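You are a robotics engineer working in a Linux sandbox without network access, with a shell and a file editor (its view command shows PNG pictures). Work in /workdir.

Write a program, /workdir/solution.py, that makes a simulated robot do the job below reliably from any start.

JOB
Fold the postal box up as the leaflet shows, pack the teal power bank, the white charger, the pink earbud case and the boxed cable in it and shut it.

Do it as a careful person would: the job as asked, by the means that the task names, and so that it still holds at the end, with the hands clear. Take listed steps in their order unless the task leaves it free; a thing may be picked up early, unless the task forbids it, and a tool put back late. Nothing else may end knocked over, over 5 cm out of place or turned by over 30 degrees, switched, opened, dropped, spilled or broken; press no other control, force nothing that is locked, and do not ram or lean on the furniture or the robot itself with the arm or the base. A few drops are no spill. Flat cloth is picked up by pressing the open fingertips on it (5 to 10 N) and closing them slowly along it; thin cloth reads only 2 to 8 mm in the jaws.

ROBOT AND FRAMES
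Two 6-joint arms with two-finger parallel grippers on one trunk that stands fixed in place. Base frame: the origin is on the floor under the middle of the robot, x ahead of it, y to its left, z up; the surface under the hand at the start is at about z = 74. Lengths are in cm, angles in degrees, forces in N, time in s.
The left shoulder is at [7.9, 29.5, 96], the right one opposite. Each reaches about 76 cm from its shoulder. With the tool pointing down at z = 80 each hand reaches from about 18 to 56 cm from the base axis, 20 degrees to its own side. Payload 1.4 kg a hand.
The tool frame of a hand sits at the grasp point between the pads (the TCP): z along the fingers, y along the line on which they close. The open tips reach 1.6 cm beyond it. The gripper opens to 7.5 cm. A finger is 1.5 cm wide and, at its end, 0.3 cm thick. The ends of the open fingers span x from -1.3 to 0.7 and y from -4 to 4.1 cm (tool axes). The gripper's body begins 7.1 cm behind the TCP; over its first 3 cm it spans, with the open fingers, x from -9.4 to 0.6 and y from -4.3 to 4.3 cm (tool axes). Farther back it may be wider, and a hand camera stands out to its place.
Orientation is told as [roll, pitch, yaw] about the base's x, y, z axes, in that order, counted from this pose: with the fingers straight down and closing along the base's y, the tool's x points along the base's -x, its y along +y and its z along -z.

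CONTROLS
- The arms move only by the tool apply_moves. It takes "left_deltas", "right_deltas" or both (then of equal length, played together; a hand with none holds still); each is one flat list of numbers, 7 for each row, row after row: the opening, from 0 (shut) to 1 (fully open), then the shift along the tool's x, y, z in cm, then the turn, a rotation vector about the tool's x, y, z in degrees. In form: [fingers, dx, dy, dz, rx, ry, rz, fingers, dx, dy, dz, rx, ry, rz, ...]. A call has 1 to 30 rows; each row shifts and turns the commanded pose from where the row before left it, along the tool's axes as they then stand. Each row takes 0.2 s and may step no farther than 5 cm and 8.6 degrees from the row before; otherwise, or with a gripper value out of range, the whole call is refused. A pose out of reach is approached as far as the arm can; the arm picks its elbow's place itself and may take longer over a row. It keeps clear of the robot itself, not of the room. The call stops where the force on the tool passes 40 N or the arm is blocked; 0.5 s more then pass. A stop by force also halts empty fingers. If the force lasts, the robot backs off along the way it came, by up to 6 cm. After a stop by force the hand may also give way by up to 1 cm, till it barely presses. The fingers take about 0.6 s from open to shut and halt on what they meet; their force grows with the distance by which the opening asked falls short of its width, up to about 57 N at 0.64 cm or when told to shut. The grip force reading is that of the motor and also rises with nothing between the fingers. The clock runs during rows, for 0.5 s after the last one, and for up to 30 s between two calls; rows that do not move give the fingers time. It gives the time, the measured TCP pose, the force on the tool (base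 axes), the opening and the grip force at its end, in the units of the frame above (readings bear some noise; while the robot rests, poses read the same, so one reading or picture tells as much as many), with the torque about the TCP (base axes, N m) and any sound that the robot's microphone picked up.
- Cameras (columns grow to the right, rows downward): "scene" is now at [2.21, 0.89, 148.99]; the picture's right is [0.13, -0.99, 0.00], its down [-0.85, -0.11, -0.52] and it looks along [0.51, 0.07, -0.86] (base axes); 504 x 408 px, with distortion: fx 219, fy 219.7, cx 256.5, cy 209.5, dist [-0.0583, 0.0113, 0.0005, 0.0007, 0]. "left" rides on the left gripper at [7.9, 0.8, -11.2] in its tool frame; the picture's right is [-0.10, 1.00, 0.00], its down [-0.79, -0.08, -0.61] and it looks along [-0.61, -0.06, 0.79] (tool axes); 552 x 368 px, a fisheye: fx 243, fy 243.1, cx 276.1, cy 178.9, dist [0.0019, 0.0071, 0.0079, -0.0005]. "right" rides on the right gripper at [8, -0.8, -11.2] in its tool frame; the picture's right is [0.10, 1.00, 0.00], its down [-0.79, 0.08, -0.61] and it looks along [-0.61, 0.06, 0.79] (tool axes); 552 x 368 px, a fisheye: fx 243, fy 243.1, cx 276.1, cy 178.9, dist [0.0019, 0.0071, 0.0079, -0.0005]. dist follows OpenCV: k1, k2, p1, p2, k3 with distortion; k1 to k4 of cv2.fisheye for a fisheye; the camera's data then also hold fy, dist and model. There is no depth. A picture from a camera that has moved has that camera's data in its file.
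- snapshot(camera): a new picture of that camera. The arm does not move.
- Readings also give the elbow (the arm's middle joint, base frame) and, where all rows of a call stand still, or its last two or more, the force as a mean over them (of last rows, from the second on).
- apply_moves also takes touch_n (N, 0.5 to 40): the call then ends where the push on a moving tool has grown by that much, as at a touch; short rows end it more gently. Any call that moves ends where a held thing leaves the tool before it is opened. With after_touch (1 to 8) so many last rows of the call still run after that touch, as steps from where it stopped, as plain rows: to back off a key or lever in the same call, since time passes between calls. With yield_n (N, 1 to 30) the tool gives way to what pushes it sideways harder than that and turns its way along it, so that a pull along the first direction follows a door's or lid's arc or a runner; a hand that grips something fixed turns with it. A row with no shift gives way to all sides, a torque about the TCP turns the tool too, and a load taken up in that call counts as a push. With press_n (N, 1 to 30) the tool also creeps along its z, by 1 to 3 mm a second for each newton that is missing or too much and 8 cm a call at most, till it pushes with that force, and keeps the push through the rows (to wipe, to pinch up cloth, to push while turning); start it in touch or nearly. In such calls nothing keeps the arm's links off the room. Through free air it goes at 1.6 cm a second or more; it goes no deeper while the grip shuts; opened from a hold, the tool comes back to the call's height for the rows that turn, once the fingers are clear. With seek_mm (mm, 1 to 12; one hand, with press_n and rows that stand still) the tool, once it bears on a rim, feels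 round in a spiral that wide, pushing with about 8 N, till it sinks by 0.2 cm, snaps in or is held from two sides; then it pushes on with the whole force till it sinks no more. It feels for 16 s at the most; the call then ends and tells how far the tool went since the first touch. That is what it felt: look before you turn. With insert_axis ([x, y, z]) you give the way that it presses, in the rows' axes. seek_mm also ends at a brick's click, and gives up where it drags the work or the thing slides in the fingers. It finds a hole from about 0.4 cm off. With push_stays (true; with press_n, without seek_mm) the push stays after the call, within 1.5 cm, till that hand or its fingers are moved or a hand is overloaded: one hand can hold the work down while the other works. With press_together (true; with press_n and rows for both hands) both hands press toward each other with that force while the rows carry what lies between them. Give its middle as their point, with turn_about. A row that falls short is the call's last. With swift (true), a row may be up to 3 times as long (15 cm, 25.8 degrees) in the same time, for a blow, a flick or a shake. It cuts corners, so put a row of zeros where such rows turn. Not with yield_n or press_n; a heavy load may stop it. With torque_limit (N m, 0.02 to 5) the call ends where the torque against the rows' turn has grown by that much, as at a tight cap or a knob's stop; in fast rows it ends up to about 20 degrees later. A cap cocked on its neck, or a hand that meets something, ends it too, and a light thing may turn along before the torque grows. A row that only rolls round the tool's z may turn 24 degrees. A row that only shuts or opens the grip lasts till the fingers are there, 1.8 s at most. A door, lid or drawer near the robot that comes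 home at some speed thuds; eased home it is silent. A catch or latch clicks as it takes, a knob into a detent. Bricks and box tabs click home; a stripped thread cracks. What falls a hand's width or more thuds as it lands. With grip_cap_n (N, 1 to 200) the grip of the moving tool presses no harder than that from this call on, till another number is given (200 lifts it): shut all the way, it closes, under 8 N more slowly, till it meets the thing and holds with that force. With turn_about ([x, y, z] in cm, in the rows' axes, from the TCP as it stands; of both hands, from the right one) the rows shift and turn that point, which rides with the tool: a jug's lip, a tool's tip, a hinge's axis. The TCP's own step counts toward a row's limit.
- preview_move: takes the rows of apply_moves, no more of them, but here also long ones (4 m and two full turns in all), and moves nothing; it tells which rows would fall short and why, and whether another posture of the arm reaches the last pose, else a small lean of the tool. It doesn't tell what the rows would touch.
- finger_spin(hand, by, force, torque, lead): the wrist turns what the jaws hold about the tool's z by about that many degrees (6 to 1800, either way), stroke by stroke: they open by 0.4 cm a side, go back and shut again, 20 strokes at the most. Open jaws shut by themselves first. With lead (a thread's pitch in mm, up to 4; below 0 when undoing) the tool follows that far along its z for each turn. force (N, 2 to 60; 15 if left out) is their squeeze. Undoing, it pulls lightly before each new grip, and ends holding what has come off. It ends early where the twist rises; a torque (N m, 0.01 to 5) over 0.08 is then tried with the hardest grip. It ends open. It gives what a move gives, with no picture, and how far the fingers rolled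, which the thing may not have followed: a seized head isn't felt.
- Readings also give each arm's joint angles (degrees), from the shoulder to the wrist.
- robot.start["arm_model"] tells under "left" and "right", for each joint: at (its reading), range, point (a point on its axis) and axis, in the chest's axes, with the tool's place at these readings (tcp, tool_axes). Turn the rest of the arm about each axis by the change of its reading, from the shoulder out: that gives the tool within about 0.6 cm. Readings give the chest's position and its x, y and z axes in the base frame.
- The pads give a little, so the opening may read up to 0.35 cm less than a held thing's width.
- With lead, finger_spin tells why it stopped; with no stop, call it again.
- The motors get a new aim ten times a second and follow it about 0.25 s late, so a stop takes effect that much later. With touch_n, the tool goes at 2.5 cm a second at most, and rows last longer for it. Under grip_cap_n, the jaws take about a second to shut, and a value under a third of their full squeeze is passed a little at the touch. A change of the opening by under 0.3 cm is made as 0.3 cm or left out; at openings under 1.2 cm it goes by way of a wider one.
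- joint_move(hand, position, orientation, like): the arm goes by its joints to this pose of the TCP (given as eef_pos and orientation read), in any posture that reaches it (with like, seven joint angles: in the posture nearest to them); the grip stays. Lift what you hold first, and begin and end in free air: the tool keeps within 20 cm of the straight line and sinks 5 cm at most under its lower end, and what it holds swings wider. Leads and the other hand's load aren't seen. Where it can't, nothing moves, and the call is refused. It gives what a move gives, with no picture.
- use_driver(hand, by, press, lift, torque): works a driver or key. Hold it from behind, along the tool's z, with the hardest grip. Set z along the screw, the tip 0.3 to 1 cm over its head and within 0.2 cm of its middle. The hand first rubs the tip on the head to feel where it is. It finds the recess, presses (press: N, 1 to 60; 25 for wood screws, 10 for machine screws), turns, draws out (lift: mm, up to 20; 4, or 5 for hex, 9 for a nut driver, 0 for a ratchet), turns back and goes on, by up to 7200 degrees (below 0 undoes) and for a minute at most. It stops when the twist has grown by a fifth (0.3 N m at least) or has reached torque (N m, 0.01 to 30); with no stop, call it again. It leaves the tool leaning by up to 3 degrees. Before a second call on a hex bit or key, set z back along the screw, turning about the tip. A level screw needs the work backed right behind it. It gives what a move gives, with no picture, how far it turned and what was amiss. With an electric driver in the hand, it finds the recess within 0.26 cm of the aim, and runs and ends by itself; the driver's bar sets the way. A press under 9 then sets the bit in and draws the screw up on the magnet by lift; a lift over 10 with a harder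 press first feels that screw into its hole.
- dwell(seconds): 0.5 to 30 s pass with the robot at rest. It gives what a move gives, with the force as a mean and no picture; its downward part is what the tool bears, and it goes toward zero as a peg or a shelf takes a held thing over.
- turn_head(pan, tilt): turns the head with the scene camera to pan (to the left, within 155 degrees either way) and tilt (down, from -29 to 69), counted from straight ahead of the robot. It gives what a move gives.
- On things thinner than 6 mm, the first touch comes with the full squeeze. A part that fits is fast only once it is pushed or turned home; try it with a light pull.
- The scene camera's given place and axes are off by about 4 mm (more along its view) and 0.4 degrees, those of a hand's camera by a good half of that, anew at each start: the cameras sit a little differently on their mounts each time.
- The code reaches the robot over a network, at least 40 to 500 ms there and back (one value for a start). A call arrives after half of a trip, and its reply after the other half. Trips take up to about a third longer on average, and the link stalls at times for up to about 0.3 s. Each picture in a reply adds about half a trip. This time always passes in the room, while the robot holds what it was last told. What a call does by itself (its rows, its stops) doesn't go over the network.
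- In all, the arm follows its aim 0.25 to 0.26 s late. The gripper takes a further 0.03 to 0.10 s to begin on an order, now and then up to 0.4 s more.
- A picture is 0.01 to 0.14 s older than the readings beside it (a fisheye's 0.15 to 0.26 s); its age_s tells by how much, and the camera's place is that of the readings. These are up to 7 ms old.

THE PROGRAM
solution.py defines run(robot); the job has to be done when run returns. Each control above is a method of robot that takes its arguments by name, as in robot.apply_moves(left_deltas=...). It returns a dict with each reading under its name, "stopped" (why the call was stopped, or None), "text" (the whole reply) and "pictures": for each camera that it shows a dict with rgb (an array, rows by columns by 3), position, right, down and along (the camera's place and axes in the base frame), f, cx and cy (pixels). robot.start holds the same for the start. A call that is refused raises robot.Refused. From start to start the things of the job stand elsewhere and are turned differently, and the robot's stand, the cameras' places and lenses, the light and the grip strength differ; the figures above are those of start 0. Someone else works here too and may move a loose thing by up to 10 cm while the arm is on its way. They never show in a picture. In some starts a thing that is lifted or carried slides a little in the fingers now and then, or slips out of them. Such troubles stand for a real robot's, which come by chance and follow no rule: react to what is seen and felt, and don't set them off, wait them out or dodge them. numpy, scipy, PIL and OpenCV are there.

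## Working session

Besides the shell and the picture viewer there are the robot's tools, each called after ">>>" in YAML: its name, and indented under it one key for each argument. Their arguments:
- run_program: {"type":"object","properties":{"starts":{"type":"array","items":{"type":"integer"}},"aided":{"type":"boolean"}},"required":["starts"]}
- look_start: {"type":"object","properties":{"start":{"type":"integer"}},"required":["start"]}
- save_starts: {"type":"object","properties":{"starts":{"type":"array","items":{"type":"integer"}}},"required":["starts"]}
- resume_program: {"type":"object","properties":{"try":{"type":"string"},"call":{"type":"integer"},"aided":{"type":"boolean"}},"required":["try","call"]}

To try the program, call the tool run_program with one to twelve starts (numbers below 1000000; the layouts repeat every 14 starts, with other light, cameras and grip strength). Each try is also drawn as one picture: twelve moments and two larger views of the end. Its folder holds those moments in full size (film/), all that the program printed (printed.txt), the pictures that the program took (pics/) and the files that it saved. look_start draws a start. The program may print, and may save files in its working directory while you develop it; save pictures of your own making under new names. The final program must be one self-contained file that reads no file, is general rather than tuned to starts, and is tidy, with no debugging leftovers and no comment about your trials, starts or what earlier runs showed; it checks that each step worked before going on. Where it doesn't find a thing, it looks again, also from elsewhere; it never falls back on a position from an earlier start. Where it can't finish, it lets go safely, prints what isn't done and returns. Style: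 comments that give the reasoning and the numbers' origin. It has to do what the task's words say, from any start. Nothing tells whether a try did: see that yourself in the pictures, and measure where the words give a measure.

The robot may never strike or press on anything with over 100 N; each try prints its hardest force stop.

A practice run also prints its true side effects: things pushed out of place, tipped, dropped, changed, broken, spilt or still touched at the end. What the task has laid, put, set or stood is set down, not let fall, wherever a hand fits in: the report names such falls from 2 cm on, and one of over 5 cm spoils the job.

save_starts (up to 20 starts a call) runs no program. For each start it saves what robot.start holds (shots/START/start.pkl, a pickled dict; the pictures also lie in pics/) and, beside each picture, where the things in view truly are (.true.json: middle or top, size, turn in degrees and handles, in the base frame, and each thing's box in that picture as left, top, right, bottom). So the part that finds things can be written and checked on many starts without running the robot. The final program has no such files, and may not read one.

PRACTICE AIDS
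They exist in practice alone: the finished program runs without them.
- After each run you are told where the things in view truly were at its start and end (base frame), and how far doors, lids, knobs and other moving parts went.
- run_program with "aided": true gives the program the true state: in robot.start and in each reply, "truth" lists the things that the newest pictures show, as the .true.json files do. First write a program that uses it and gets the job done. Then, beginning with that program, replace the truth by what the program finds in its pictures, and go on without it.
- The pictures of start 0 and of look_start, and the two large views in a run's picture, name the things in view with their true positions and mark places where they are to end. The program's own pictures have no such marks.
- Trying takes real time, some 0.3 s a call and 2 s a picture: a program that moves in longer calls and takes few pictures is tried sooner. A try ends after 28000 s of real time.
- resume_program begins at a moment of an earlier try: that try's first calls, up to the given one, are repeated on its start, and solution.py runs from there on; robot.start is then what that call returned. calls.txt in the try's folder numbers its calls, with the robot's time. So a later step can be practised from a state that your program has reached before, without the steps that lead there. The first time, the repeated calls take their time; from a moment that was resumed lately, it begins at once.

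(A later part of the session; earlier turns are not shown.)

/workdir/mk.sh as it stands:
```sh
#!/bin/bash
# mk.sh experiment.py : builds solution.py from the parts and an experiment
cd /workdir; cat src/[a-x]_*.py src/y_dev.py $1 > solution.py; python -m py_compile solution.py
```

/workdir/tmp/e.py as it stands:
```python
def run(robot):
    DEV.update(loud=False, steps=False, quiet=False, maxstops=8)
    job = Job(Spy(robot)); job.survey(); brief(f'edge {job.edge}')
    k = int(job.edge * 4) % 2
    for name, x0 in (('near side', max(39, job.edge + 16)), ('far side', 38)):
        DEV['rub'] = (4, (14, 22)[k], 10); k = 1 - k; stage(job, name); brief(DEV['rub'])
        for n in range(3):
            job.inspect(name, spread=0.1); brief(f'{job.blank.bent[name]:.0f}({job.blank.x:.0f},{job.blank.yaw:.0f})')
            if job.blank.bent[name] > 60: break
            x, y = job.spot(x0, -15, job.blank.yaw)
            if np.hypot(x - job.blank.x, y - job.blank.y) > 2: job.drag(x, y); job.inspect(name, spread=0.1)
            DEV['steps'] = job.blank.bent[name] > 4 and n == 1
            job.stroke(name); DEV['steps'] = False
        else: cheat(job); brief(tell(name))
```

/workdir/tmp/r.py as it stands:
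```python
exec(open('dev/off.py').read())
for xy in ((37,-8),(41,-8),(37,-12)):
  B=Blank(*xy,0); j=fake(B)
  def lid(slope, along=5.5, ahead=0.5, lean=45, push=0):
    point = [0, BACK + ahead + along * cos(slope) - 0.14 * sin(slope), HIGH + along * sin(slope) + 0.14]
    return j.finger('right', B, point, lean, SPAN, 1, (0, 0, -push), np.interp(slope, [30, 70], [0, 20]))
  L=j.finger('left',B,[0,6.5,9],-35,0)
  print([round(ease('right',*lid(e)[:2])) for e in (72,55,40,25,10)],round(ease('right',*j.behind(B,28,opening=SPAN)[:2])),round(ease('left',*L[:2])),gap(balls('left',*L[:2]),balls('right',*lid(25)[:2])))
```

```bash
cd /workdir && cat src/b_see.py src/y_dev.py
```

```text
# ---------------------------------------------------------------- the blank
# Its own frame: origin on the table under the middle of the floor panel, u across (away
# from the robot), v along it toward the front wall, z up. Sizes in cm, read off rectified
# pictures of the flat blank. A panel: parent, a point of its crease, outward way, outline.

CARD = 0.27
FRONT, BACK, HIGH = 8.64, -8.68, 4.95       # the floor's creases; the height of the lid's


def mirrored(half):
    return half + [(-u, v) for u, v in reversed(half)]


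PANELS = {
    'floor': (None, (0, 0), (0, 1), mirrored([(9.15, -8.68), (9.15, 8.64)])),
    'front wall': ('floor', (0, 8.64), (0, 1), mirrored([(9.3, 8.64), (9.3, 13.44)])),
    'wall top': ('front wall', (0, 13.44), (0, 1), mirrored([(9.0, 13.44), (9.0, 14.12)])),
    'inner wall': ('wall top', (0, 14.12), (0, 1), mirrored(
        [(9.0, 14.12), (8.67, 18.62), (6.8, 18.62), (6.6, 18.95), (3.6, 18.95), (3.4, 18.62)])),
    'back wall': ('floor', (0, -8.68), (0, -1), mirrored([(9.3, -8.68), (9.3, -13.49)])),
    'lid': ('back wall', (0, -13.49), (0, -1), mirrored([(8.85, -13.49), (8.85, -29.8)])),
    'tuck': ('lid', (0, -29.8), (0, -1), mirrored([(8.35, -29.8), (7.1, -33.9)])),
}
for _end, _s in (('near', -1), ('far', 1)):
    for _name, _parent, _crease, _out, _outline in (
            ('side', 'floor', (9.15, 0), (_s, 0), [(9.15, -8.4), (14.0, -8.4), (14.0, 8.3), (9.15, 8.3)]),
            ('front ear', _end + ' side', (11.6, 8.31), (0, 1),
             [(9.6, 8.3), (13.85, 8.3), (13.85, 12.1), (12.8, 14.2), (9.6, 14.2)]),
            ('back ear', _end + ' side', (11.6, -8.31), (0, -1),
             [(9.6, -8.4), (13.85, -8.4), (13.85, -12.0), (12.8, -14.0), (9.6, -14.0)]),
            ('wing', 'lid', (8.74, -22.5), (_s, 0),
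             [(8.74, -14.15), (10.25, -14.9), (11.25, -16.0), (12.7, -18.6), (12.7, -27.67), (8.74, -29.1)])):
        PANELS[f'{_end} {_name}'] = (_parent, (_s * _crease[0], _crease[1]), _out,
                                     [(_s * u, v) for u, v in _outline])


def rim(outline, step=0.7):
    """Points round a flat outline, at half the card's thickness, and their tangents."""
    corners = np.array([(u, v, CARD / 2) for u, v in outline])
    points, tangents = [], []
    for a, b in zip(corners, np.roll(corners, -1, axis=0)):
        n = max(1, round(np.linalg.norm(b - a) / step))
        points += [a + (b - a) * (i + 0.5) / n for i in range(n)]
        tangents += [unit(b - a)] * n
    return np.array(points), np.array(tangents)


RIMS = {name: rim(panel[3]) for name, panel in PANELS.items()}
OWNER = np.concatenate([[k] * len(RIMS[name][0]) for k, name in enumerate(PANELS)])
# creases show as darker lines; the wall top's two lie too close together to tell apart
LINED = np.concatenate([(abs((RIMS[name][0][:, :2] - crease) @ out) < 0.12) & (name not in ('floor', 'wall top', 'inner wall'))
                        for name, (_, crease, out, _) in PANELS.items()])


# Length, width and height of the things to pack, and their places on the box's floor: u, v and
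# the heading of the long side. These keep clear of the wings and the tuck flap, which come
# down inside the walls, and leave gaps for the fingers.
ITEMS = {'teal power bank': ((9.2, 5.6, 2.0), (2.7, -3.7, 180)), 'white charger': ((7.4, 3.6, 2.0), (-4.9, -3.7, 90)),
         'pink earbud case': ((5.6, 4.4, 2.1), (-4, 3.2, 180)), 'boxed cable': ((7.0, 4.8, 1.8), (3.5, 2.9, 180))}


class Blank:
    """Where the blank is believed to lie, and how far each crease is bent."""

    def __init__(self, x, y, yaw, bent=None):
        self.x, self.y, self.yaw = x, y, yaw
        self.bent = dict(bent or dict.fromkeys(PANELS, 0.))

    def axes(self):
        return turn(Z * self.yaw)

    def world(self, point):
        return np.asarray(point, float) @ self.axes().T + [self.x, self.y, TABLE]

    def local(self, point):
        return (point - np.array([self.x, self.y, TABLE])) @ self.axes()

    def frames(self):
        """For each panel, the turn and shift that take flat coordinates to the base frame."""
        frames = {None: (self.axes(), self.world([0, 0, 0]))}
        for name, (parent, crease, out, _) in PANELS.items():
            R, t = frames[parent]
            pivot, bend = np.array([*crease, CARD / 2]), turn(np.cross([*out, 0], Z) * self.bent[name])
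            frames[name] = (R @ bend, t + R @ (pivot - bend @ pivot))
        return frames

    def rims(self):
        """For each panel: its rim's points, their tangents and its normal, in the base frame."""
        frames = self.frames()
        return [(points @ frames[name][0].T + frames[name][1], tangents @ frames[name][0].T,
                 np.tile(frames[name][0][:, 2], (len(points), 1))) for name, (points, tangents) in RIMS.items()]


# ---------------------------------------------------------------- pictures

APEX = (0.46, 0.19)      # where a fingertip's point shows: tool x, and y beyond the pad


def sample(image, uv, order=1):
    return ndimage.map_coordinates(image, [uv[..., 1], uv[..., 0]], order=order)


class View:
    """One picture. A hand's camera rides on the tool, whose true pose differs from the one
    read by a turn `skew` (degrees) about the TCP and a shift `slip` (cm); the camera sits
    `mount` (cm, tool axes) off its given place."""

    def __init__(self, picture, tool=None, opening=SPAN, skew=(0, 0, 0), slip=(0, 0, 0), mount=(0, 0, 0)):
        self.picture, self.tool, self.opening = picture, tool, opening
        self.skew, self.slip, self.mount = (np.array(v, float) for v in (skew, slip, mount))
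        self.rgb = np.asarray(picture['rgb'], np.float32)
        log = np.log(cv2.GaussianBlur(self.rgb, (0, 0), 0.8) + 2)
        # log(red / blue) ignores shadows; it is about 0.28 higher on card than on the table
        self.brown = log[..., 0] - log[..., 2]
        self.light = log.mean(axis=2)

    def camera(self):
        axes = np.array([self.picture[k] for k in ('right', 'down', 'along')], float).T
        place = np.array(self.picture['position'], float)
        if self.tool is None:
            return place, axes
        E = turn(self.skew)
        return self.tool[0] + self.slip + E @ (place - self.tool[0] + self.tool[1] @ self.mount), E @ axes

    def project(self, points):
        place, axes = self.camera()
        c, k = self.picture, self.picture['dist']
        x, y, z = np.moveaxis((points - place) @ axes, -1, 0)
        if c['model'] == 'fisheye':
            r = np.maximum(np.hypot(x, y), 1e-9)
            angle = np.arctan2(r, z)
            a2 = np.minimum(angle**2, 2.)
            gain = angle / r * (1 + a2 * (k[0] + a2 * (k[1] + a2 * (k[2] + a2 * k[3]))))
            x, y = x * gain, y * gain
        else:
            x, y = x / np.maximum(z, 1.), y / np.maximum(z, 1.)
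            r2 = np.minimum(x * x + y * y, 4.)
            gain = 1 + r2 * (k[0] + r2 * (k[1] + r2 * k[4]))
            x, y = (x * gain + 2 * k[2] * x * y + k[3] * (r2 + 2 * x * x),
                    y * gain + k[2] * (r2 + 2 * y * y) + 2 * k[3] * x * y)
        return np.stack([c['f'] * x + c['cx'], c['fy'] * y + c['cy']], axis=-1)

    def shows(self, points):
        """Whether points lie in the picture and are not behind the camera's own gripper."""
        uv = self.project(points)
        h, w = self.light.shape
        seen = (uv.min(axis=-1) > 3) & (uv[..., 0] < w - 4) & (uv[..., 1] < h - 4)
        if self.tool is None:
            return seen
        seen &= np.hypot(uv[..., 0] - self.picture['cx'], uv[..., 1] - self.picture['cy']) < 262
        R, p = turn(self.skew) @ self.tool[1], self.tool[0] + self.slip
        eye, ray = (self.camera()[0] - p) @ R, (points - self.camera()[0]) @ R
        # a finger is a wedge that grows from its tip to 10 cm by 2 cm at its root
        for depth in np.arange(0, 9, 0.5):
            t = (TIP - depth - eye[2]) / np.maximum(ray[..., 2], 1e-9)
            x, y = eye[0] + t * ray[..., 0], abs(eye[1] + t * ray[..., 1]) - self.opening / 2
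            seen &= ~((t < 1) & (x < 1.2) & (x > -1.2 - depth) & (y > -0.25) & (y < 0.6 + 0.22 * depth))
        return seen & ((uv[..., 1] < 244) | (abs(uv[..., 0] - self.picture['cx']) > 165))    # the gripper's body

    def find_mount(self):
        """The camera's offset on the open gripper, from where the fingertips show; or None."""
        p, R = self.tool
        tips = p + self.slip + np.array([[APEX[0], s * (self.opening / 2 + APEX[1]), TIP] for s in (-1, 1)]) @ (turn(self.skew) @ R).T
        found = []
        for u, v in self.project(tips):
            patch = cv2.resize(cv2.getRectSubPix(self.rgb.mean(axis=2), (40, 40), (u, v + 6)), (160, 160))
            dark, bright = np.percentile(patch[110:], 15), np.median(patch[:20])
            labels, _ = ndimage.label(patch < (dark + bright) / 2)
            rows, columns = np.nonzero(labels == np.argmax(np.bincount(labels[140:].ravel())[1:]) + 1) if labels[140:].any() else ((), ())
            if bright < dark + 25 or len(rows) == 0 or rows.min() < 8:
                return None
            top = rows < rows.min() + 10
            found.append([u + (columns[top].mean() - 79.5) / 4, v + 6 + (rows[top].mean() - 79.5) / 4])
        self.found = np.array(found)  #D
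        axes = turn(self.skew) @ R
        J = np.stack([(self.project(tips - 0.1 * a) - self.project(tips)).ravel() / 0.1 for a in axes.T], axis=1)
        miss = (found - self.project(tips)).ravel()
        offset = np.linalg.solve(J.T @ J + 2 * np.eye(3), J.T @ miss)
        return self.mount + offset if np.abs(miss - J @ offset).max() < 1.2 else None

    def flat(self, blank, us, vs):
        """Colour and visibility on a grid of the table, laid out along the blank's axes."""
        grid = blank.world(np.stack([*np.meshgrid(us, vs, indexing='ij'), np.full((len(us), len(vs)), CARD)], -1))
        uv = self.project(grid)
        return sample(self.brown, uv), self.shows(grid) & (sample(self.light, uv) > np.log(35))


def card_level(brown):
    """The value of `brown` that parts card from table: midway between the two heaps."""
    counts = ndimage.gaussian_filter1d(np.histogram(brown, bins=80, range=(0, 0.8))[0].astype(float), 3)
    pairs = np.sqrt(counts[:-28] * counts[28:])
    peaks = np.flatnonzero((pairs == ndimage.maximum_filter1d(pairs, 9)) & (pairs >= 0.4 * pairs.max()))
    return 0.145 + 0.01 * peaks[-1]     # the floor and the table make a greyer pair


def search(view, blank, reach, turns):
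    """Slide and turn the blank's silhouette over the table to where it covers most card."""
    cell = 0.4
    us, vs = np.arange(-20 - reach, 20 + reach, cell), np.arange(-40 - reach, 26 + reach, cell)
    pad, eye, best = round(reach / cell), blank.local(view.camera()[0]), None
    shape = np.zeros((len(us) - 2 * pad, len(vs) - 2 * pad), np.uint8)
    for points, _, _ in blank.rims():
        p = blank.local(points)
        p = eye + (p - eye) * ((CARD - eye[2]) / np.minimum(p[:, 2:] - eye[2], -1.))
        cv2.fillPoly(shape, [np.round((p[:, 1::-1] - [vs[pad], us[pad]]) / cell).astype(np.int32)], 1)
    level = None
    for extra in sorted(turns, key=abs):
        trial = Blank(blank.x, blank.y, blank.yaw + extra, blank.bent)
        brown, seen = view.flat(trial, us, vs)
        level = level or card_level(brown[seen])
        card = (brown > level) & (brown < level + 0.4)
        votes = np.where(seen, np.where(card, 1., np.where(abs(brown - level + 0.1) < 0.12, -1., -0.2)), 0.)
        score = cv2.matchTemplate(votes.astype(np.float32), shape.astype(np.float32), cv2.TM_CCORR)
        i, j = np.unravel_index(np.argmax(score), score.shape)
        if best is None or score[i, j] > best[0]:
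            best = score[i, j], trial.world([(i - pad) * cell, (j - pad) * cell, 0]), trial.yaw
    return Blank(*best[1][:2], best[2], blank.bent), best[0] * cell**2


def marks(view, blank):
    """The rim points that this picture should show: on the outline against the table, or on
    a crease line. Gives their numbers, the face (+1 or -1) on which they show, their pixels,
    their normals there and, for a line, half its width in pixels."""
    rims, eye = blank.rims(), view.camera()[0]
    shown = np.zeros(view.light.shape, np.uint8)
    raised = [np.ptp(points[:, 2]) > 0.8 or points[0, 2] > TABLE + 1 for points, _, _ in rims]
    for k in sorted(range(len(rims)), key=lambda k: (raised[k], -np.linalg.norm(rims[k][0].mean(axis=0) - eye))):
        cv2.fillPoly(shown, [np.round(view.project(rims[k][0])).astype(np.int32)], 1 + int(raised[k]))
    points, tangents, normals = (np.concatenate(part) for part in zip(*rims))
    uv = view.project(points)
    across = unit(view.project(points + 0.1 * tangents) - uv)[:, ::-1] * [1, -1]
    ahead, behind = (np.array([sample(shown, uv + k * s * across, 0) for k in (3, 5, 7)]) for s in (1, -1))
    outline = ~ahead.any(axis=0) & (behind[0] > 0) | ~behind.any(axis=0) & (ahead[0] > 0)
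    across = across * np.where(ahead.any(axis=0), -1, 1)[:, None]
    width = abs(np.sum((view.project(points + 0.45 * np.cross(normals, tangents)) - uv) * across, axis=1))
    line = LINED & (ahead[1] == 1) & (behind[1] == 1) & (width > 2.2)
    face = np.where(line, 1, np.sign(np.sum((view.project(points + normals * CARD / 2) - uv) * across, axis=1)))
    keep = np.flatnonzero((outline | line) & view.shows(points))
    uv = view.project(points + normals * face[:, None] * CARD / 2)
    return keep, face[keep], uv[keep], across[keep], (width * line)[keep]


def match(view, uv, across, width, reach):
    """How far along its normal each mark finds its edge or line, and whether it does."""
    offsets = np.arange(-reach, reach + 1.)
    path, normal = uv[:, None] + offsets[:, None] * across[:, None], across[:, None]
    step = np.mean([sample(view.brown, path - k * normal) - sample(view.brown, path + k * normal) for k in (1, 2, 3)], axis=0)
    step *= np.minimum(sample(view.light, path - 3 * normal), sample(view.light, path + 3 * normal)) > np.log(35)
    wide = normal * width[:, None, None]
    left, middle, right = (np.mean([sample(view.light, path + s * wide + t * wide[..., ::-1] * [1, -1])
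                                    for t in (-1, -0.5, 0, 0.5, 1)], axis=0) for s in (-1, 0, 1))
    # a crease is some 6 % darker than the card on both sides; scaled to count like an edge
    groove = 4.5 * ((left + right) / 2 - middle - 0.3 * abs(left - right))
    step = np.where(width[:, None] > 0, groove * (groove < 0.8), step)
    at = np.argmax(np.minimum(step, 0.35) * (1 - 0.4 * (offsets / reach)**2), axis=1)
    near = np.clip(at[:, None] + np.arange(-2, 3), 0, 2 * reach)
    top = np.take_along_axis(step, near, axis=1)
    weight = np.maximum(top - 0.6 * top.max(axis=1, keepdims=True), 1e-6)
    return np.sum(weight * near, axis=1) / weight.sum(axis=1) - reach, top.max(axis=1) > 0.11


def fit(view, blank, loose=None, shift=2., twist=4., skew=1.5, reaches=(14, 9, 5, 3, 3)):
    """Pull the blank's outline onto the picture's edges. This moves the blank, bends the
    creases named in `loose` and, for a hand's camera, corrects the view's skew and slip; the
    other arguments say how far off each may be. Gives the blank and the share that matched."""
    loose = loose or {}
    start = np.array([blank.x, blank.y, blank.yaw, *view.skew, *view.slip, *(blank.bent[n] for n in loose)])
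    spread = np.array([shift, shift, twist, skew, skew, skew, 0.3, 0.3, 0.4, *loose.values()])

    def apply(x):
        view.skew, view.slip = x[3:6], x[6:9]
        return Blank(*x[:3], {**blank.bent, **dict(zip(loose, x[9:]))})

    def pixels(x):
        points, _, normals = (np.concatenate(part)[keep] for part in zip(*apply(x).rims()))
        return np.sum(view.project(points + normals * face[:, None] * CARD / 2) * across, axis=1)

    x, share = start.copy(), 0.
    for reach in reaches:
        keep, face, uv, across, width = marks(view, apply(x))
        miss, found = match(view, uv, across, width, reach)
        if found.sum() < 15:
            return apply(start), 0.
        here = pixels(x)
        J = np.stack([(pixels(x + 0.02 * d) - here) / 0.02 for d in np.diag(spread)], axis=1)
        move = np.zeros(len(x))
        for scale in np.array([0.6, 0.4, 0.25, 0.2, 0.2]) * reach:
            # neighbours err alike, so a point counts as if it were good to 1.5 pixels only
            weight = found / (1 + ((miss - J @ move) / scale)**2)**2 / 1.5**2
            move = np.linalg.solve(J.T @ (J * weight[:, None]) + np.eye(len(x)),
                                   J.T @ (weight * miss) + (start - x) / spread)
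        x = x + move * spread
        share = np.mean(found & (abs(miss - J @ move) < 1.5))
    return apply(x), share



def table_edge(view, blank):
    """The x of the table's near edge: the last strong brightening on the way to the blank."""
    xs = np.arange(12, blank.x - 10, 0.25)
    light = sample(view.light, view.project(np.stack([*np.meshgrid(xs, np.arange(-30., 12), [TABLE], indexing='ij')], -1)[:, :, 0]))
    rise = np.median(light[6:] - light[:-6], axis=1)
    steps = np.flatnonzero((rise == ndimage.maximum_filter1d(rise, 15)) & (rise > 0.35))
    return xs[3 + steps[-1]] if len(steps) else blank.x - 14


def tray_outline(view):
    """Points round the blue tray."""
    grid = np.stack([*np.meshgrid(np.arange(20, 90, 0.5), np.arange(-10, 55, 0.5), [TABLE + 0.6], indexing='ij')], -1)[:, :, 0]
    red, green, blue = (sample(view.rgb[..., k], view.project(grid)) for k in range(3))
    labels, count = ndimage.label(ndimage.binary_opening((blue > 1.6 * red) & (blue > 1.2 * green) & (green > 1.25 * red), iterations=1))
    if count == 0:
        raise Trouble('the tray is not to be seen')
    corners = cv2.boxPoints(cv2.minAreaRect(grid[labels == 1 + np.argmax(np.bincount(labels.ravel())[1:])][:, :2].astype(np.float32)))
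    return np.linspace(corners, np.roll(corners, 1, axis=0), 30).reshape(-1, 2)

np.set_printoptions(suppress=True, linewidth=200)
TRUTH = {}; DEV = {'n': 0, 'draw': True, 'quiet': False}
LAST = [None]
def log(*a):
    a = [x.round(1) if isinstance(x, np.ndarray) else x for x in a]
    a = [x for x in a if not (isinstance(x, str) and (x == '' or x[0] in '~(' and not DEV.get('steps', True)))]
    if DEV.get('loud', True): print(*a)
    with open('detail.txt', 'a') as f: print(*a, file=f)
def brief(*a):
    if not DEV.get('loud', True): print(*a, end=' ', flush=True)
def stage(job, name):
    savestate(job)
    log(f'== {name} call {job.robot.calls}'); brief(f"\n[{''.join(w[0] for w in name.split()) if ' ' in name else name}@{job.robot.calls}]")
def tname(n):
    return {'tuck': 'lid flap', 'floor': ''}.get(n, n.replace('near', 'right').replace('far', 'left').replace('wing', 'lid wing'))
def tell(*names):
    return ','.join(f"{TRUTH[tname(n)]['now']:.0f}" if tname(n) in TRUTH else '?' for n in names)
def tall(tag=''):
    b = TRUTH.get('postal box')
    log('  ', tag, b and (b['centre'], round(b['yaw'] % 360 - 180), b['tilt']), {n: round(TRUTH[tname(n)]['now']) for n in PANELS if tname(n) in TRUTH and abs(TRUTH[tname(n)]['now']) > 1})
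class Spy:
    def __init__(s, r): s.r = r; s.start = r.start; s.Refused = r.Refused; s.take(r.start); s.calls = 0; DEV['spy'] = s
    def take(s, rd):
        tr = rd.get('truth') or []
        for t in tr['things'] if isinstance(tr, dict) else tr: TRUTH[t['name'].replace('postal box ', '')] = t
        for l in rd.get('text', '').split('\n'):
            if 'sound' in l or 'click' in l or 'thud' in l: log('   HEARD', l[:100])
        return rd
    def __getattr__(s, k):
        def f(**kw):
            s.calls += 1
            return s.take(getattr(s.r, k)(**kw))
        return f
def drawn(view, blank):
    im = view.rgb[:, :, ::-1].astype(np.uint8).copy()
    for p, _, _ in blank.rims():
        for q in view.project(p):
            if abs(q).max() < 2000: cv2.circle(im, (int(round(q[0])), int(round(q[1]))), 0, (255, 120, 0), -1)
    keep, face, uv, ac, wd = marks(view, blank); miss, found = match(view, uv, ac, wd, 3)
    for q, m, f in zip(uv, miss, found): cv2.circle(im, (int(round(q[0])), int(round(q[1]))), 1, (0, 255, 0) if f and abs(m) < 1.5 else (0, 0, 255), -1)
    return im
def seen(cam, view, blank, share, loose=None):
    import pickle
    DEV['n'] += 1; b = TRUTH.get('postal box')
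    err = (np.array([blank.x, blank.y, blank.yaw]) - [*b['centre'][:2], b['yaw'] % 360 - 180]).round(1) if b else ''
    if not DEV['quiet'] or share < 0.6:
        log(f"  v{DEV['n']} {cam[0]} {share:.2f} at {blank.x:.1f},{blank.y:.1f},{blank.yaw:.0f} err{err}", *([view.skew.round(1), view.slip.round(1)] if view.tool else []),
            *[f'{n} {blank.bent[n]:.0f}/{tell(n)}' for n in loose or {}])
    if DEV['draw']:
        cv2.imwrite(f"v{DEV['n']:03d}.jpg", drawn(view, blank))
        pickle.dump(dict(picture=small(view.picture), cam=cam, call=DEV['spy'].calls, who=callers(), tool=view.tool, opening=view.opening, skew=view.skew, slip=view.slip, mount=view.mount, blank=vars(blank), loose=loose,
                         truth={n: TRUTH[tname(n)]['now'] for n in PANELS if tname(n) in TRUTH}, box=b), open(f"v{DEV['n']:03d}.pkl", 'wb'))
def from_truth(job):
    for c in ('scene', 'left', 'right'): job.robot.snapshot(camera=c)
    b = TRUTH['postal box']
    job.blank = Blank(*b['centre'][:2], b['yaw'] % 360 - 180, {n: TRUTH[tname(n)]['now'] if tname(n) in TRUTH else 0. for n in PANELS})

def probe(job, hand, name, crease, L, side):
    if not DEV.get('probe'): return ''
    a = job.arms; v = a.view(hand); th = TRUTH[tname(name)]['now']; out = np.array([*PANELS[name][2], 0.])
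    B = Blank(job.blank.x, job.blank.y, job.blank.yaw, {n: TRUTH[tname(n)]['now'] if tname(n) in TRUTH else 0. for n in PANELS})
    B, _ = search(v, B, 3, (0,)); B, sh = fit(v, B, None, skew=2.5, reaches=(14, 9, 5, 3, 3)); DEV['n'] += 1
    p, R = v.tool[0] + v.slip, turn(v.skew) @ v.tool[1]; w = v.opening
    two = lambda q: np.array([(B.local(q) - [*crease, 0]) @ out, B.local(q)[2]])
    A, Bt = two(p + R @ [0, -side * w / 2, TIP]), two(p + R @ [0, side * w / 2, TIP]); e = unit(Bt - A)
    E = np.array([L * cos(th) + .135 * sin(th), .135 + L * sin(th) - .135 * cos(th)]) - Bt
    rd = np.degrees(np.arcsin(side * a.true(hand)[1][2, 1])); cm = np.degrees(np.arcsin(side * a.goal(hand)[1][2, 1]))
    lag = B.axes().T @ (a.read(hand)[0] - a.aimed[hand][0])
    return f"\n        p{DEV['n']} {sh:.2f} th{th:.0f} A{A.round(2)} roll {np.degrees(np.arctan2(e[1], e[0])):.1f} read {rd:.1f} cmd {cm:.1f} edge pen {E @ e:.2f} up {E @ [-e[1], e[0]]:.2f} lag {lag @ out:.2f},{lag[2]:.2f} box {B.x:.2f}"
REC = []
def record(a, hands):
    for h in hands:
        if not a.reply['stopped']: REC.append((h, a.aimed[h], a.read(h), a.get(h, 'joint angles'), a.get(h, 'ft_force'), a.get(h, 'ft_torque')))
def dump():
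    import pickle; pickle.dump(REC, open('rec.pkl', 'wb'))
NOTE = []
def note(foot):
    a, h = foot.arms, foot.hand
    if not DEV.get('steps', True): NOTE.append(''); return
    a.robot.snapshot(camera=h)
    NOTE.append(f"r{foot.roll:.0f}:{tell(*DEV['flap'].split(','))} S{foot.squeeze():.0f} w{a.get(h, 'gripper_width'):.1f}" + (f" N{foot.felt():.0f}" if abs(foot.felt() - foot.push) > 4 else ''))
def cheat(job):
    job.robot.snapshot(camera='right'); job.robot.snapshot(camera='scene')
    for n in PANELS:
        if tname(n) in TRUTH: job.blank.bent[n] = TRUTH[tname(n)]['now']

def stopnote(t):
    import inspect
    if 'as much as' in t: return
    who = '<'.join(f.function for f in inspect.stack()[2:5])
    t = t.replace('out of reach, approached as far as the arm can', 'OOR').replace('(1 is at the shoulder)', '').replace('the force on the tool passed its limit at', 'force').split('(the readings')[0]
    log('   STOP', who + ' ' + t[:110]); brief('STOP', who.split('<')[0], t.split('the arm ')[-1].replace('would meet the ', '')[:22] if 'OOR' in t else t[-28:]); DEV['stops'] = DEV.get('stops', 0) + 1
    if DEV['stops'] > DEV.get('maxstops', 2): log(*NOTE); raise SystemExit

def resumed(robot, run=None, call=None):
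    job = Job(Spy(robot)); from_truth(job); DEV.update(quiet=True)
    job.robot.calls += call
    d = [d for d in STATES if d['calls'] <= call][-1]
    job.edge, job.tray = d['edge'], np.array(d['tray']); a = job.arms
    for h in SHOULDER: a.skew[h], a.slip[h], a.mounts[h] = np.array(d['skew'][h]), np.array(d['slip'][h]), [np.array(m) for m in d['mount'][h]]
    job.blank.bent = {**d['bent']}; cheat(job)
    return job
def savestate(job):
    import json; a = job.arms
    if job.edge is None: return
    with open('states.txt', 'a') as f: print(json.dumps(dict(calls=job.robot.calls, edge=job.edge, tray=job.tray[::3].round(1).tolist(), bent={k: round(float(v)) for k, v in job.blank.bent.items()},
        skew={h: a.skew[h].round(2).tolist() for h in SHOULDER}, slip={h: a.slip[h].round(2).tolist() for h in SHOULDER}, mount={h: [np.median(a.mounts[h], axis=0).round(2).tolist()] if a.mounts[h] else [] for h in SHOULDER})), file=f)
def state(job, tag=''):
    job.robot.snapshot(camera='left'); job.robot.snapshot(camera='right'); a = job.arms
    p, R = a.true('left'); t = job.blank.local(p + R @ [0, -a.get('left', 'gripper_width') / 2, TIP]) - [0, 8.64, 0]
    log(tag, tell('front wall', 'wall top', 'inner wall'), '|', tell('near side', 'far side'), '|', tell('near front ear', 'far front ear'), t[1:].round(1), a.get('left', 'ft_force').round(), f"w{a.get('left', 'gripper_width'):.1f} g{a.get('left', 'grip_force'):.0f}", *([TRUTH['postal box']['centre'][:2], TRUTH['postal box']['tilt']] if DEV.get('box') != (str(TRUTH['postal box']['centre'][:2]), TRUTH['postal box']['tilt']) else []))
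    DEV['box'] = str(TRUTH['postal box']['centre'][:2]), TRUTH['postal box']['tilt']

def lidstate(job, tag=''):
    for c in ('scene', 'left', 'right'): job.robot.snapshot(camera=c)
    b = TRUTH['postal box']; a = job.arms
    log(tag, tell('back wall', 'lid', 'tuck'), '|', tell('near wing', 'far wing'), '|', tell('near back ear', 'far back ear'), a.get('right', 'ft_force').round(), a.get('left', 'ft_force').round(), b['centre'][:2], round(b['yaw'] % 360 - 180), b['tilt'] or '')
def keep(job, tag):
    import pickle
    v = job.arms.view('left'); DEV['n'] += 1
    pickle.dump(dict(picture=small(v.picture), tool=v.tool, opening=v.opening, skew=v.skew, slip=v.slip, mount=v.mount, tag=tag, truth=dict(TRUTH), blank=vars(job.blank)), open(f"i{DEV['n']:03d}.pkl", 'wb'))

def small(p):
    return {**p, 'rgb': cv2.imencode('.png', np.asarray(p['rgb'], np.uint8))[1]}
def callers():
    import inspect
    return [f.function for f in inspect.stack()[2:7]]
```

```bash
cd /workdir && for s in 0 2 5 9 13; do echo "--- $s"; grep -v '^  v' runs/081_start$s/detail.txt | cut -c1-420; done
```

```text
--- 0
== near side call 6
drag z0.1 [-3.5 -1.7  0. ]
near side from 0.2 d1.0 z0.0 peak 31
near side from 10.2 d2.2 z0.0 (-3.3) (-2.7) (-3.0) (-3.3) r-3:10 S5 w7.0 r-3:14 S2 w6.7~24; r-3:16 S3 w6.4~31; r-3:18 S3 w6.1~38; r-3:19 S5 w5.8~44; r-3:16 S5 w5.5~49; r-3:18 S6 w5.2~53; r-3:18 S4 w5.1~54; r-3:21 S4 w4.9~57; r-3:22 S13 w4.6 N27~62; r5:31 S13 w4.3~74; r13:40 S31 w4.2 peak 74
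drag z0.1 [-2.1  0.2  0. ]
   STOP bear<fold_over<stroke stopped in row 1 (right hand): the held thing left the tool; the commanded pose is now the measured one
near side from 15.8 d2.3 z0.0 peak 59
== far side call 122
drag z-0.3 [-2.5  0.7  0. ]
far side from 0.7 d1.0 z0.0 peak 28
far side from 6.6 d1.0 z0.0 (-3.6) (-4.8) (-4.2) (-3.6) r-4:7 S-2 w5.8 r-4:7 S-3 w5.4 r-4:7 S14 w5.4 r-4:10 S6 w5.2~14; r-4:11 S6 w5.0~24; r-4:12 S7 w4.7~32; r-4:13 S12 w4.4~37; r-4:13 S22 w4.3~39; r-4:14 S16 w4.2~42; r-4:13 S15 w4.1~42; r-4:13 S15 w4.1~42; r-4:13 S12 w4.1~43; r-4:13 S24 w4.0~44; r-4:13 S23 w4.0~44; r-4:13 S22 w4.0~44; r-4:13 S21 w4.0~45; r-4:12 S20 w4.0~45; r-4:15 S12 w3.5~54; r-4:15 S33 w3.5 peak 5
far side from 5.7 d1.0 z0.0 peak 57
--- 2
== near side call 6
drag z0.0 [ 3.1 -4.1  0. ]
near side from 0.3 d1.0 z0.0 peak 33
   STOP bear<fold_over<stroke stopped in row 1 (right hand): the held thing left the tool; the commanded pose is now the measured one
near side from 11.3 d2.2 z0.1 (-3.3) (-4.5) (-3.9) (-3.3) (-3.6) (-3.9) (-4.0) r-4:12 S9 w7.2 N19 r-4:17 S3 w6.7~26; r-4:21 S3 w6.4 N20~34; r-4:21 S4 w6.2 N17~39; r-4:24 S2 w5.8~45; r-4:28 S3 w5.4~51; r-4:31 S3 w5.2~54; r-4:34 S3 w4.9~59; r-4:35 S13 w4.7 N26~62; r4:45 S9 w4.3 N15~74; r12:53 S12 w3.8 N12~86; r20:63 S14 w3.6 N11~97; r28:77 S3 w3.0 N1 peak 59
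drag z0.0 [-2.  -0.4  0. ]
near side from 39.0 d3.1 z-0.3 peak 142
== far side call 143
far side from 0.4 d1.0 z0.1 peak 42
far side from 18.1 d2.3 z0.1 (-3.3) (-2.7) r-3:18 S-1 w6.9 r-3:18 S-1 w6.6 r-3:18 S2 w6.4 r-3:19 S14 w6.3 r-3:24 S2 w6.1~25; r-3:29 S1 w5.7~33; r-3:33 S2 w5.5~39; r-3:37 S2 w5.1~45; r-3:40 S4 w4.9~49; r-3:43 S3 w4.5~54; r-3:46 S4 w4.2~59; r-3:48 S10 w4.0~63; r5:62 S1 w3.5~75; r13:75 S1 w3.1~87; r21:86 S3 w2.8 N16~98; r29:98 S-0 w2.4 N16~109; r37:108 S-2 w2.0 N10~119; r42:116 S3 w1.7 N11~127; r42:121 S1 w1.3 N15~131; 
--- 5
== near side call 6
drag z0.0 [-10.5   4.3   0. ]
near side from 0.3 d1.0 z0.0 peak 24
drag z0.0 [-2.2  0.8  0. ]
near side from 5.5 d1.0 z-0.0 (-3.6) r-4:6 S-2 w5.8 r-4:7 S12 w5.7 r-4:9 S3 w5.5~15; r-4:12 S4 w5.2~25; r-4:7 S9 w5.0~31; r-4:10 S2 w4.9~33; r-4:13 S5 w4.7~37; r-4:13 S6 w4.3~43; r-4:12 S6 w4.3~43; r-4:12 S11 w4.1~47; r-4:10 S9 w4.1~47; r-4:2 S6 w4.1~48; r-4:2 S6 w3.7~53; r-4:2 S2 w3.7 N19~54; r-4:2 S6 w3.4~58; r-4:2 S16 w3.3~62; r4:2 S0 w2.6 N16~74; r12:2 S1 w2.3 N15~86; r20:2 S-3 w1.8 N11~98; r28:2 S-6 w1.4 N14~109
drag z0.0 [-2.1  0.7  0. ]
near side from 4.9 d1.0 z-0.1 peak 132
== far side call 155
drag z-0.1 [-2.6  0.5  0. ]
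far side from 0.4 d1.0 z0.0 peak 17
far side from 0.2 d1.0 z0.0 peak 0
far side from 2.0 d1.0 z0.0 peak 30
--- 9
== near side call 6
drag z0.0 [-1.7 -2.6  0. ]
near side from 0.2 d1.0 z0.0 peak 22
near side from 4.7 d1.0 z0.0 (-3.6) r-4:5 S12 w6.0 r-4:8 S4 w5.5~28; r-4:10 S5 w5.3~33; r-4:11 S5 w5.0 N20~39; r-4:13 S9 w4.5 N17~46; r-4:13 S8 w4.4 N19~49; r-4:12 S13 w4.2 N16~52; r-4:13 S17 w3.9 N19~57; r-4:14 S27 w3.7 peak 57
drag z0.1 [-3.4  0.2  0. ]
near side from 4.4 d1.0 z0.1 peak 57
== far side call 118
drag z0.0 [-7.9  0.6  0. ]
far side from 0.3 d1.0 z0.1 peak 24
far side from 5.6 d1.0 z0.2 (-3.6) (-3.0) (-2.4) (-2.7) (-3.0) r-3:6 S-1 w5.8 r-3:6 S11 w5.7 r-3:9 S5 w5.6~12; r-3:10 S6 w5.2~24; r-3:12 S5 w5.0~32; r-3:13 S7 w4.7~38; r-3:13 S4 w4.6~39; r-3:14 S10 w4.4~42; r-3:14 S10 w4.4~43; r-3:14 S9 w4.4~43; r-3:13 S9 w4.4~43; r-3:12 S8 w4.4~43; r-3:11 S8 w4.4~43; r-3:11 S8 w4.4~43; r-3:10 S7 w4.4~43; r-3:9 S7 w4.4~43; r-3:10 S22 w4.2~50; r-3:1 S-3 w3.5~55; r-3:1 S-1 w3.1~60; r-3
far side from 4.8 d1.0 z0.2 peak 43
--- 13
== near side call 6
drag z0.1 [  2. -10.   0.]
near side from 0.5 d1.0 z0.0 peak 25
   STOP work_up<stroke<run stopped in row 6 (right hand): force 40 N 
near side from 5.9 d1.0 z0.0 (-3.6) (-4.8) (-4.2) (-3.6) (-3.9) (-4.2) r-4:6 S13 w6.0 r-4:9 S4 w5.5~27; r-4:11 S4 w5.3~32; peak 6
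near side from 7.9 d1.0 z0.0 peak 58
== far side call 101
drag z0.0 [-4.4 -0.1  0. ]
far side from 0.3 d1.0 z0.1 peak 36
   STOP bear<fold_over<stroke stopped in row 1 (right hand): the held thing left the tool; the commanded pose is now the measured one
far side from 12.9 d2.2 z0.0 (-0.9) (-1.5) (-2.1) (-1.8) (-1.5) (-1.2) (-1.3) r-1:13 S0 w7.0 r-1:13 S3 w6.7 r-1:14 S14 w6.6 r-1:18 S5 w6.4~19; r-1:21 S5 w6.1~28; r-1:26 S2 w5.8~36; r-1:31 S2 w5.5~42; r-1:34 S3 w5.1~47; r-1:38 S3 w4.9~51; r-1:41 S3 w4.5~56; r-1:42 S11 w4.4~62; r-1:43 S7 w3.9~67; r7:53 S9 w3.5~79; r15:65 S13 w3.2~90; r23:79 S3 w2.8 N1 peak 56
   STOP bear<fold_over<stroke stopped in row 1 (right hand): the held thing left the tool; the commanded pose is now the measured one
far side from 40.1 d3.2 z0.0 peak 60
```

```bash
cd /workdir && for s in 0 2; do echo "--- $s"; grep -v '^  v' runs/078_start$s/detail.txt | cut -c1-200 | sed -n '/inner wall call/,$p' | tail -48; done; cat rs.sh; nproc
```

```text
--- 0
== inner wall call 319
inner wall from 0.0 d1.0 z0.0 peak 19
      -> 0 expected 0
inner wall from 0.3 d1.0 z0.0 peak 36
      -> 3 expected -0
inner wall from 3.3 d1.0 z0.1 peak 39
      -> 5 expected -1
inner wall from 4.7 d1.0 z-0.1 peak 34
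      -> 6 expected -1
inner wall from 5.5 d1.0 z0.1 peak 32
      -> 6 expected -1
inner wall from 6.0 d1.0 z0.1 peak 33
      -> 6 expected -1
inner wall from 6.2 d1.0 z0.0 peak 39
      -> 7 expected -1
inner wall from 6.9 d1.0 z0.0 peak 31
      -> 9 expected -1
inner wall from 8.5 d2.2 z0.0 peak 79
      -> 24 expected -0
== near front ear call 515
near front ear side 1 7 [-4.2 10.8] z0.0 -> 0,73
near front ear side 1 -3 [-4.1 10.8] z0.0 -> 75,59
== far front ear call 562
   STOP land<fold_ear<fold_ears right hand OOR: row 2 (row 2: the arm can't take that pose from this posture; short by 1.1 cm and 2.0 degrees)
   STOP land<fold_ear<fold_ears right hand OOR: row 2 (row 2: the arm can't take that pose from this posture; short by 0.4 cm and 0.0 degrees)
   STOP bear<land<fold_ear right hand OOR: row 1 (row 1: the arm can't take that pose from this posture; short by 2.1 cm and 3.0 degrees)
--- 2
== inner wall call 318
inner wall from 0.0 d1.0 z0.2 peak 37
      -> 5 expected 0
inner wall from 4.6 d1.0 z0.2 peak 52
      -> 10 expected -1
inner wall from 10.3 d2.2 z0.3 peak 79
      -> 21 expected -1
== near front ear call 400
near front ear side 1 10 [-4.1 10.8] z0.0 -> -0,73
near front ear side 1 5 [-4.1 10.8] z0.1 -> 75,60
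== far front ear call 448
   STOP land<fold_ear<fold_ears right hand OOR: row 3 (row 3: the arm can't take that pose from this posture; short by 0.8 cm and 1.0 degrees)
far front ear side -1 -2 [ 4.3 10.8] z0.1 -> 74,58
== front call 475
   STOP raise_front<fold_front<run stopped in row 4 (left hand): force 40 N 
up 0,17,-0 | 60,58 | 74,74 [6.8 7.2] [-1. -1.  0.] w7.5 g0 [42.5, -15.1] 0
rest 4,23,1 | 60,58 | 74,74 [ 5.8 10.2] [-0. -0.  0.] w7.5 g0 [42.5, -15.8] 0
== front call 502
   STOP raise_front<fold_front<run stopped in row 3 (left hand): force 40 N 
up 4,23,1 | 60,58 | 74,74 [7.6 7.1] [-1.  0.  2.] w7.5 g0 [42.4, -15.7] 0
rest 6,23,1 | 60,58 | 74,73 [ 5.8 10.3] [-1.  0.  0.] w7.5 g0 [42.5, -16.2] 0
== front call 535
up 89,22,1 | 60,58 | 95,95 [-3.5  9.8] [-1.  6.  0.] w7.5 g0 [42.5, -16.1] 0
rest 44,22,1 | 60,58 | 74,74 [ 5.8 10.3] [-0.  1. -0.] w7.5 g0
stand z1.9
over 91,61,9 | 69,92 | 121,90 [-2.3  6.1] [1. 9. 7.] w4.0 g0 [42.2, -16.1] 0
slid 91,51,6 | 70,85 | 109,94 [-2.3  6.5] [-2.  2.  3.] w4.0 g1 [42.1, -17.4] 0
stand z2.0
near 90,50,6 | 88,84 | 90,94 [-2.3  6.5] [0. 3. 4.] w4.0 g0 [42.1, -17.5] 0
(-3, 5.2) 91,84,11 | 89,89 | 90,97 [-2.8  5.1] [-0.  5. 10.] w4.0 g0
(-3.1, 4.2) 91,97,14 | 90,90 | 90,94 [-2.4  3.7] [0. 1. 4.] w3.5 g0
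   STOP roll_front<fold_front<run left hand OOR: row 2 (row 2: the arm can't take that pose from this posture; short by 0.4 cm and 4.0 degrees)
(-3.1, 3.2) 90,91,14 | 89,89 | 90,90 [-2.4  2.9] [-1. -1. -0.] w3.5 g1
   STOP roll_front<fold_front<run left hand OOR: row 1 (row 1: the arm can't take that pose from this posture; short by 0.9 cm and 4.0 degrees)
(-3.1, 2) 90,98,26 | 90,90 | 90,90 [-3.4  3.6] [-1.  0.  6.] w3.5 g1
   STOP roll_front<fold_front<run left hand OOR: row 1 (row 1: the arm can't take that pose from this posture; short by 0.8 cm and 3.0 degrees)
(-3.1, 1.2) 90,98,48 | 90,90 | 90,90 [-3.6  3.7] [ 1. -0.  6.] w3.5 g1
   STOP roll_front<fold_front<run left hand OOR: row 1 (row 1: the arm can't take that pose from this posture; short by 0.7 cm and 3.0 degrees)
stand z2.0
#!/bin/bash
# rs.sh runs/NNN_startS call : builds solution.py from tmp/e.py with the saved state of that try
cd /workdir; python - "$1" "$2" <<'P'
import sys,json
S=[json.loads(l) for l in open(sys.argv[1]+'/states.txt')]; c=int(sys.argv[2])
S=[d for d in S if d['calls']<=c][-1:]
open('tmp/r.py','w').write(f'STATES = {S}\nCALL = {c}\n'+open('tmp/e.py').read())
P
./mk.sh tmp/r.py
2
```

View /workdir/runs/078_start2/film.png

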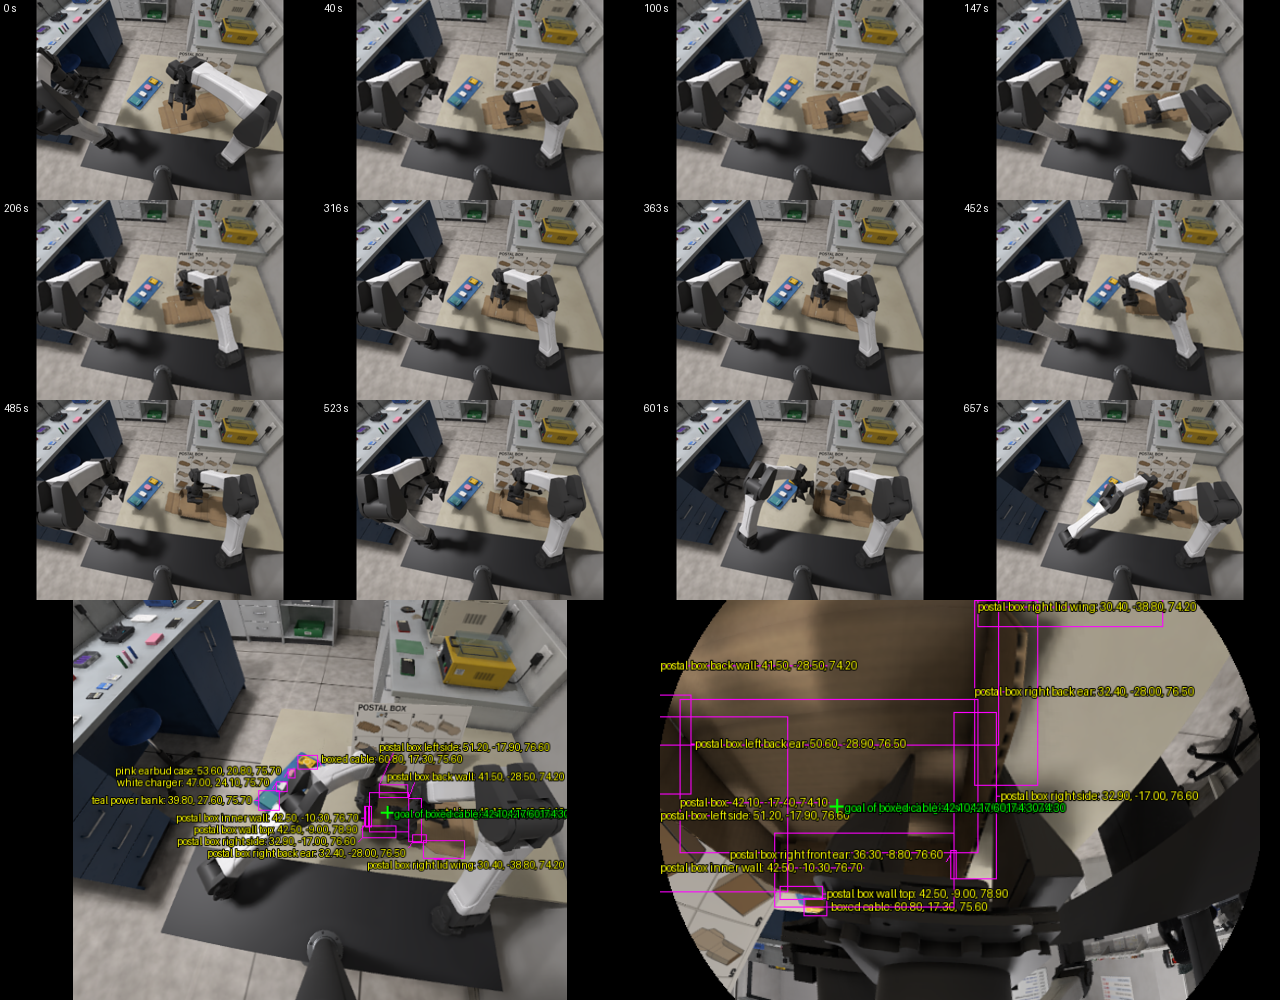

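```bash
cd /workdir && for s in 0 2; do echo "--- $s"; cut -c1-160 runs/078_start$s/detail.txt | grep -B3 -A8 '== near front ear'; done; sed -n '400,425p' runs/078_start2/calls.txt | cut -c1-200
```

```text
--- 0
inner wall from 8.5 d2.2 z0.0 peak 79
  v26 r 0.88 at 38.4,-13.3,-5 err[ 0.1 -0.3 -0.1] [ 2.1 -4.5 -2.5] [-0.2  0.3 -0.2] inner wall -1/-1
      -> 24 expected -0
== near front ear call 515
  v27 r 0.77 at 38.6,-13.3,-5 err[ 0.3 -0.3 -0.1] [ 1.2 -4.4 -2.5] [-0.2  0.3  0.1] near side 72/72
near front ear side 1 7 [-4.2 10.8] z0.0 -> 0,73
  v28 r 0.83 at 42.7,-12.9,-1 err[ 0.1 -0.2  0.9] [ 1.1 -4.2 -2.6] [-0.2  0.3  0.1] near side 73/73
near front ear side 1 -3 [-4.1 10.8] z0.0 -> 75,59
  v29 r 0.85 at 46.9,-12.3,20 err[ 0.1 -0.1  0.1] [ 1.4 -4.3 -2.6] [-0.2  0.3  0.1] near side 59/59
== far front ear call 562
  v30 r 0.84 at 46.9,-12.3,20 err[ 0.1 -0.1 -0.4] [ 1.1 -4.  -2.5] [-0.2  0.3  0.3] far side 76/76
   STOP land<fold_ear<fold_ears right hand OOR: row 2 (row 2: the arm can't take that pose from this posture; short by 1.1 cm and 2.0 degrees)
--- 2
inner wall from 10.3 d2.2 z0.3 peak 79
  v20 r 0.90 at 38.6,-14.5,-6 err[ 0.2 -0.2 -0.3] [-1.5 -2.6 -1. ] [-0.1 -0.  -0. ] inner wall -0/-0
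      -> 21 expected -1
== near front ear call 400
  v21 r 0.77 at 38.4,-14.3,-6 err[ 0.  -0.  -0.3] [-2.  -2.1 -0.9] [-0.1 -0.   0.4] near side 73/73
near front ear side 1 10 [-4.1 10.8] z0.0 -> -0,73
  v22 r 0.79 at 42.9,-14.0,-2 err[-0.   0.1  0.7] [-2.1 -2.1 -1. ] [-0.1 -0.   0.4] near side 73/73
near front ear side 1 5 [-4.1 10.8] z0.1 -> 75,60
  v23 r 0.82 at 44.1,-14.4,6 err[-0.   0.1  0.1] [-1.9 -2.1 -1. ] [-0.1 -0.1  0.4] near side 60/60
== far front ear call 448
  v24 r 0.81 at 44.1,-14.6,6 err[-0.  -0.1 -0. ] [-1.9 -1.9 -1. ] [-0.1 -0.   0.4] far side 71/70
   STOP land<fold_ear<fold_ears right hand OOR: row 3 (row 3: the arm can't take that pose from this posture; short by 0.8 cm and 1.0 degrees)
400 397.2 s snapshot
401 400.6 s apply_moves
402 400.8 s snapshot
403 400.9 s snapshot
404 402.1 s dwell
405 402.2 s snapshot
406 404.2 s apply_moves
407 405.6 s apply_moves
408 407.7 s apply_moves
409 408.7 s apply_moves
410 410.0 s apply_moves
411 411.4 s apply_moves
412 412.7 s apply_moves
413 413.7 s apply_moves
414 414.9 s apply_moves
415 416.7 s apply_moves
416 417.7 s apply_moves
417 419.1 s apply_moves
418 420.4 s apply_moves
419 421.2 s apply_moves
420 422.5 s apply_moves
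421 425.6 s apply_moves
422 427.4 s apply_moves
423 427.5 s snapshot
424 427.7 s snapshot
425 428.9 s dwell
```

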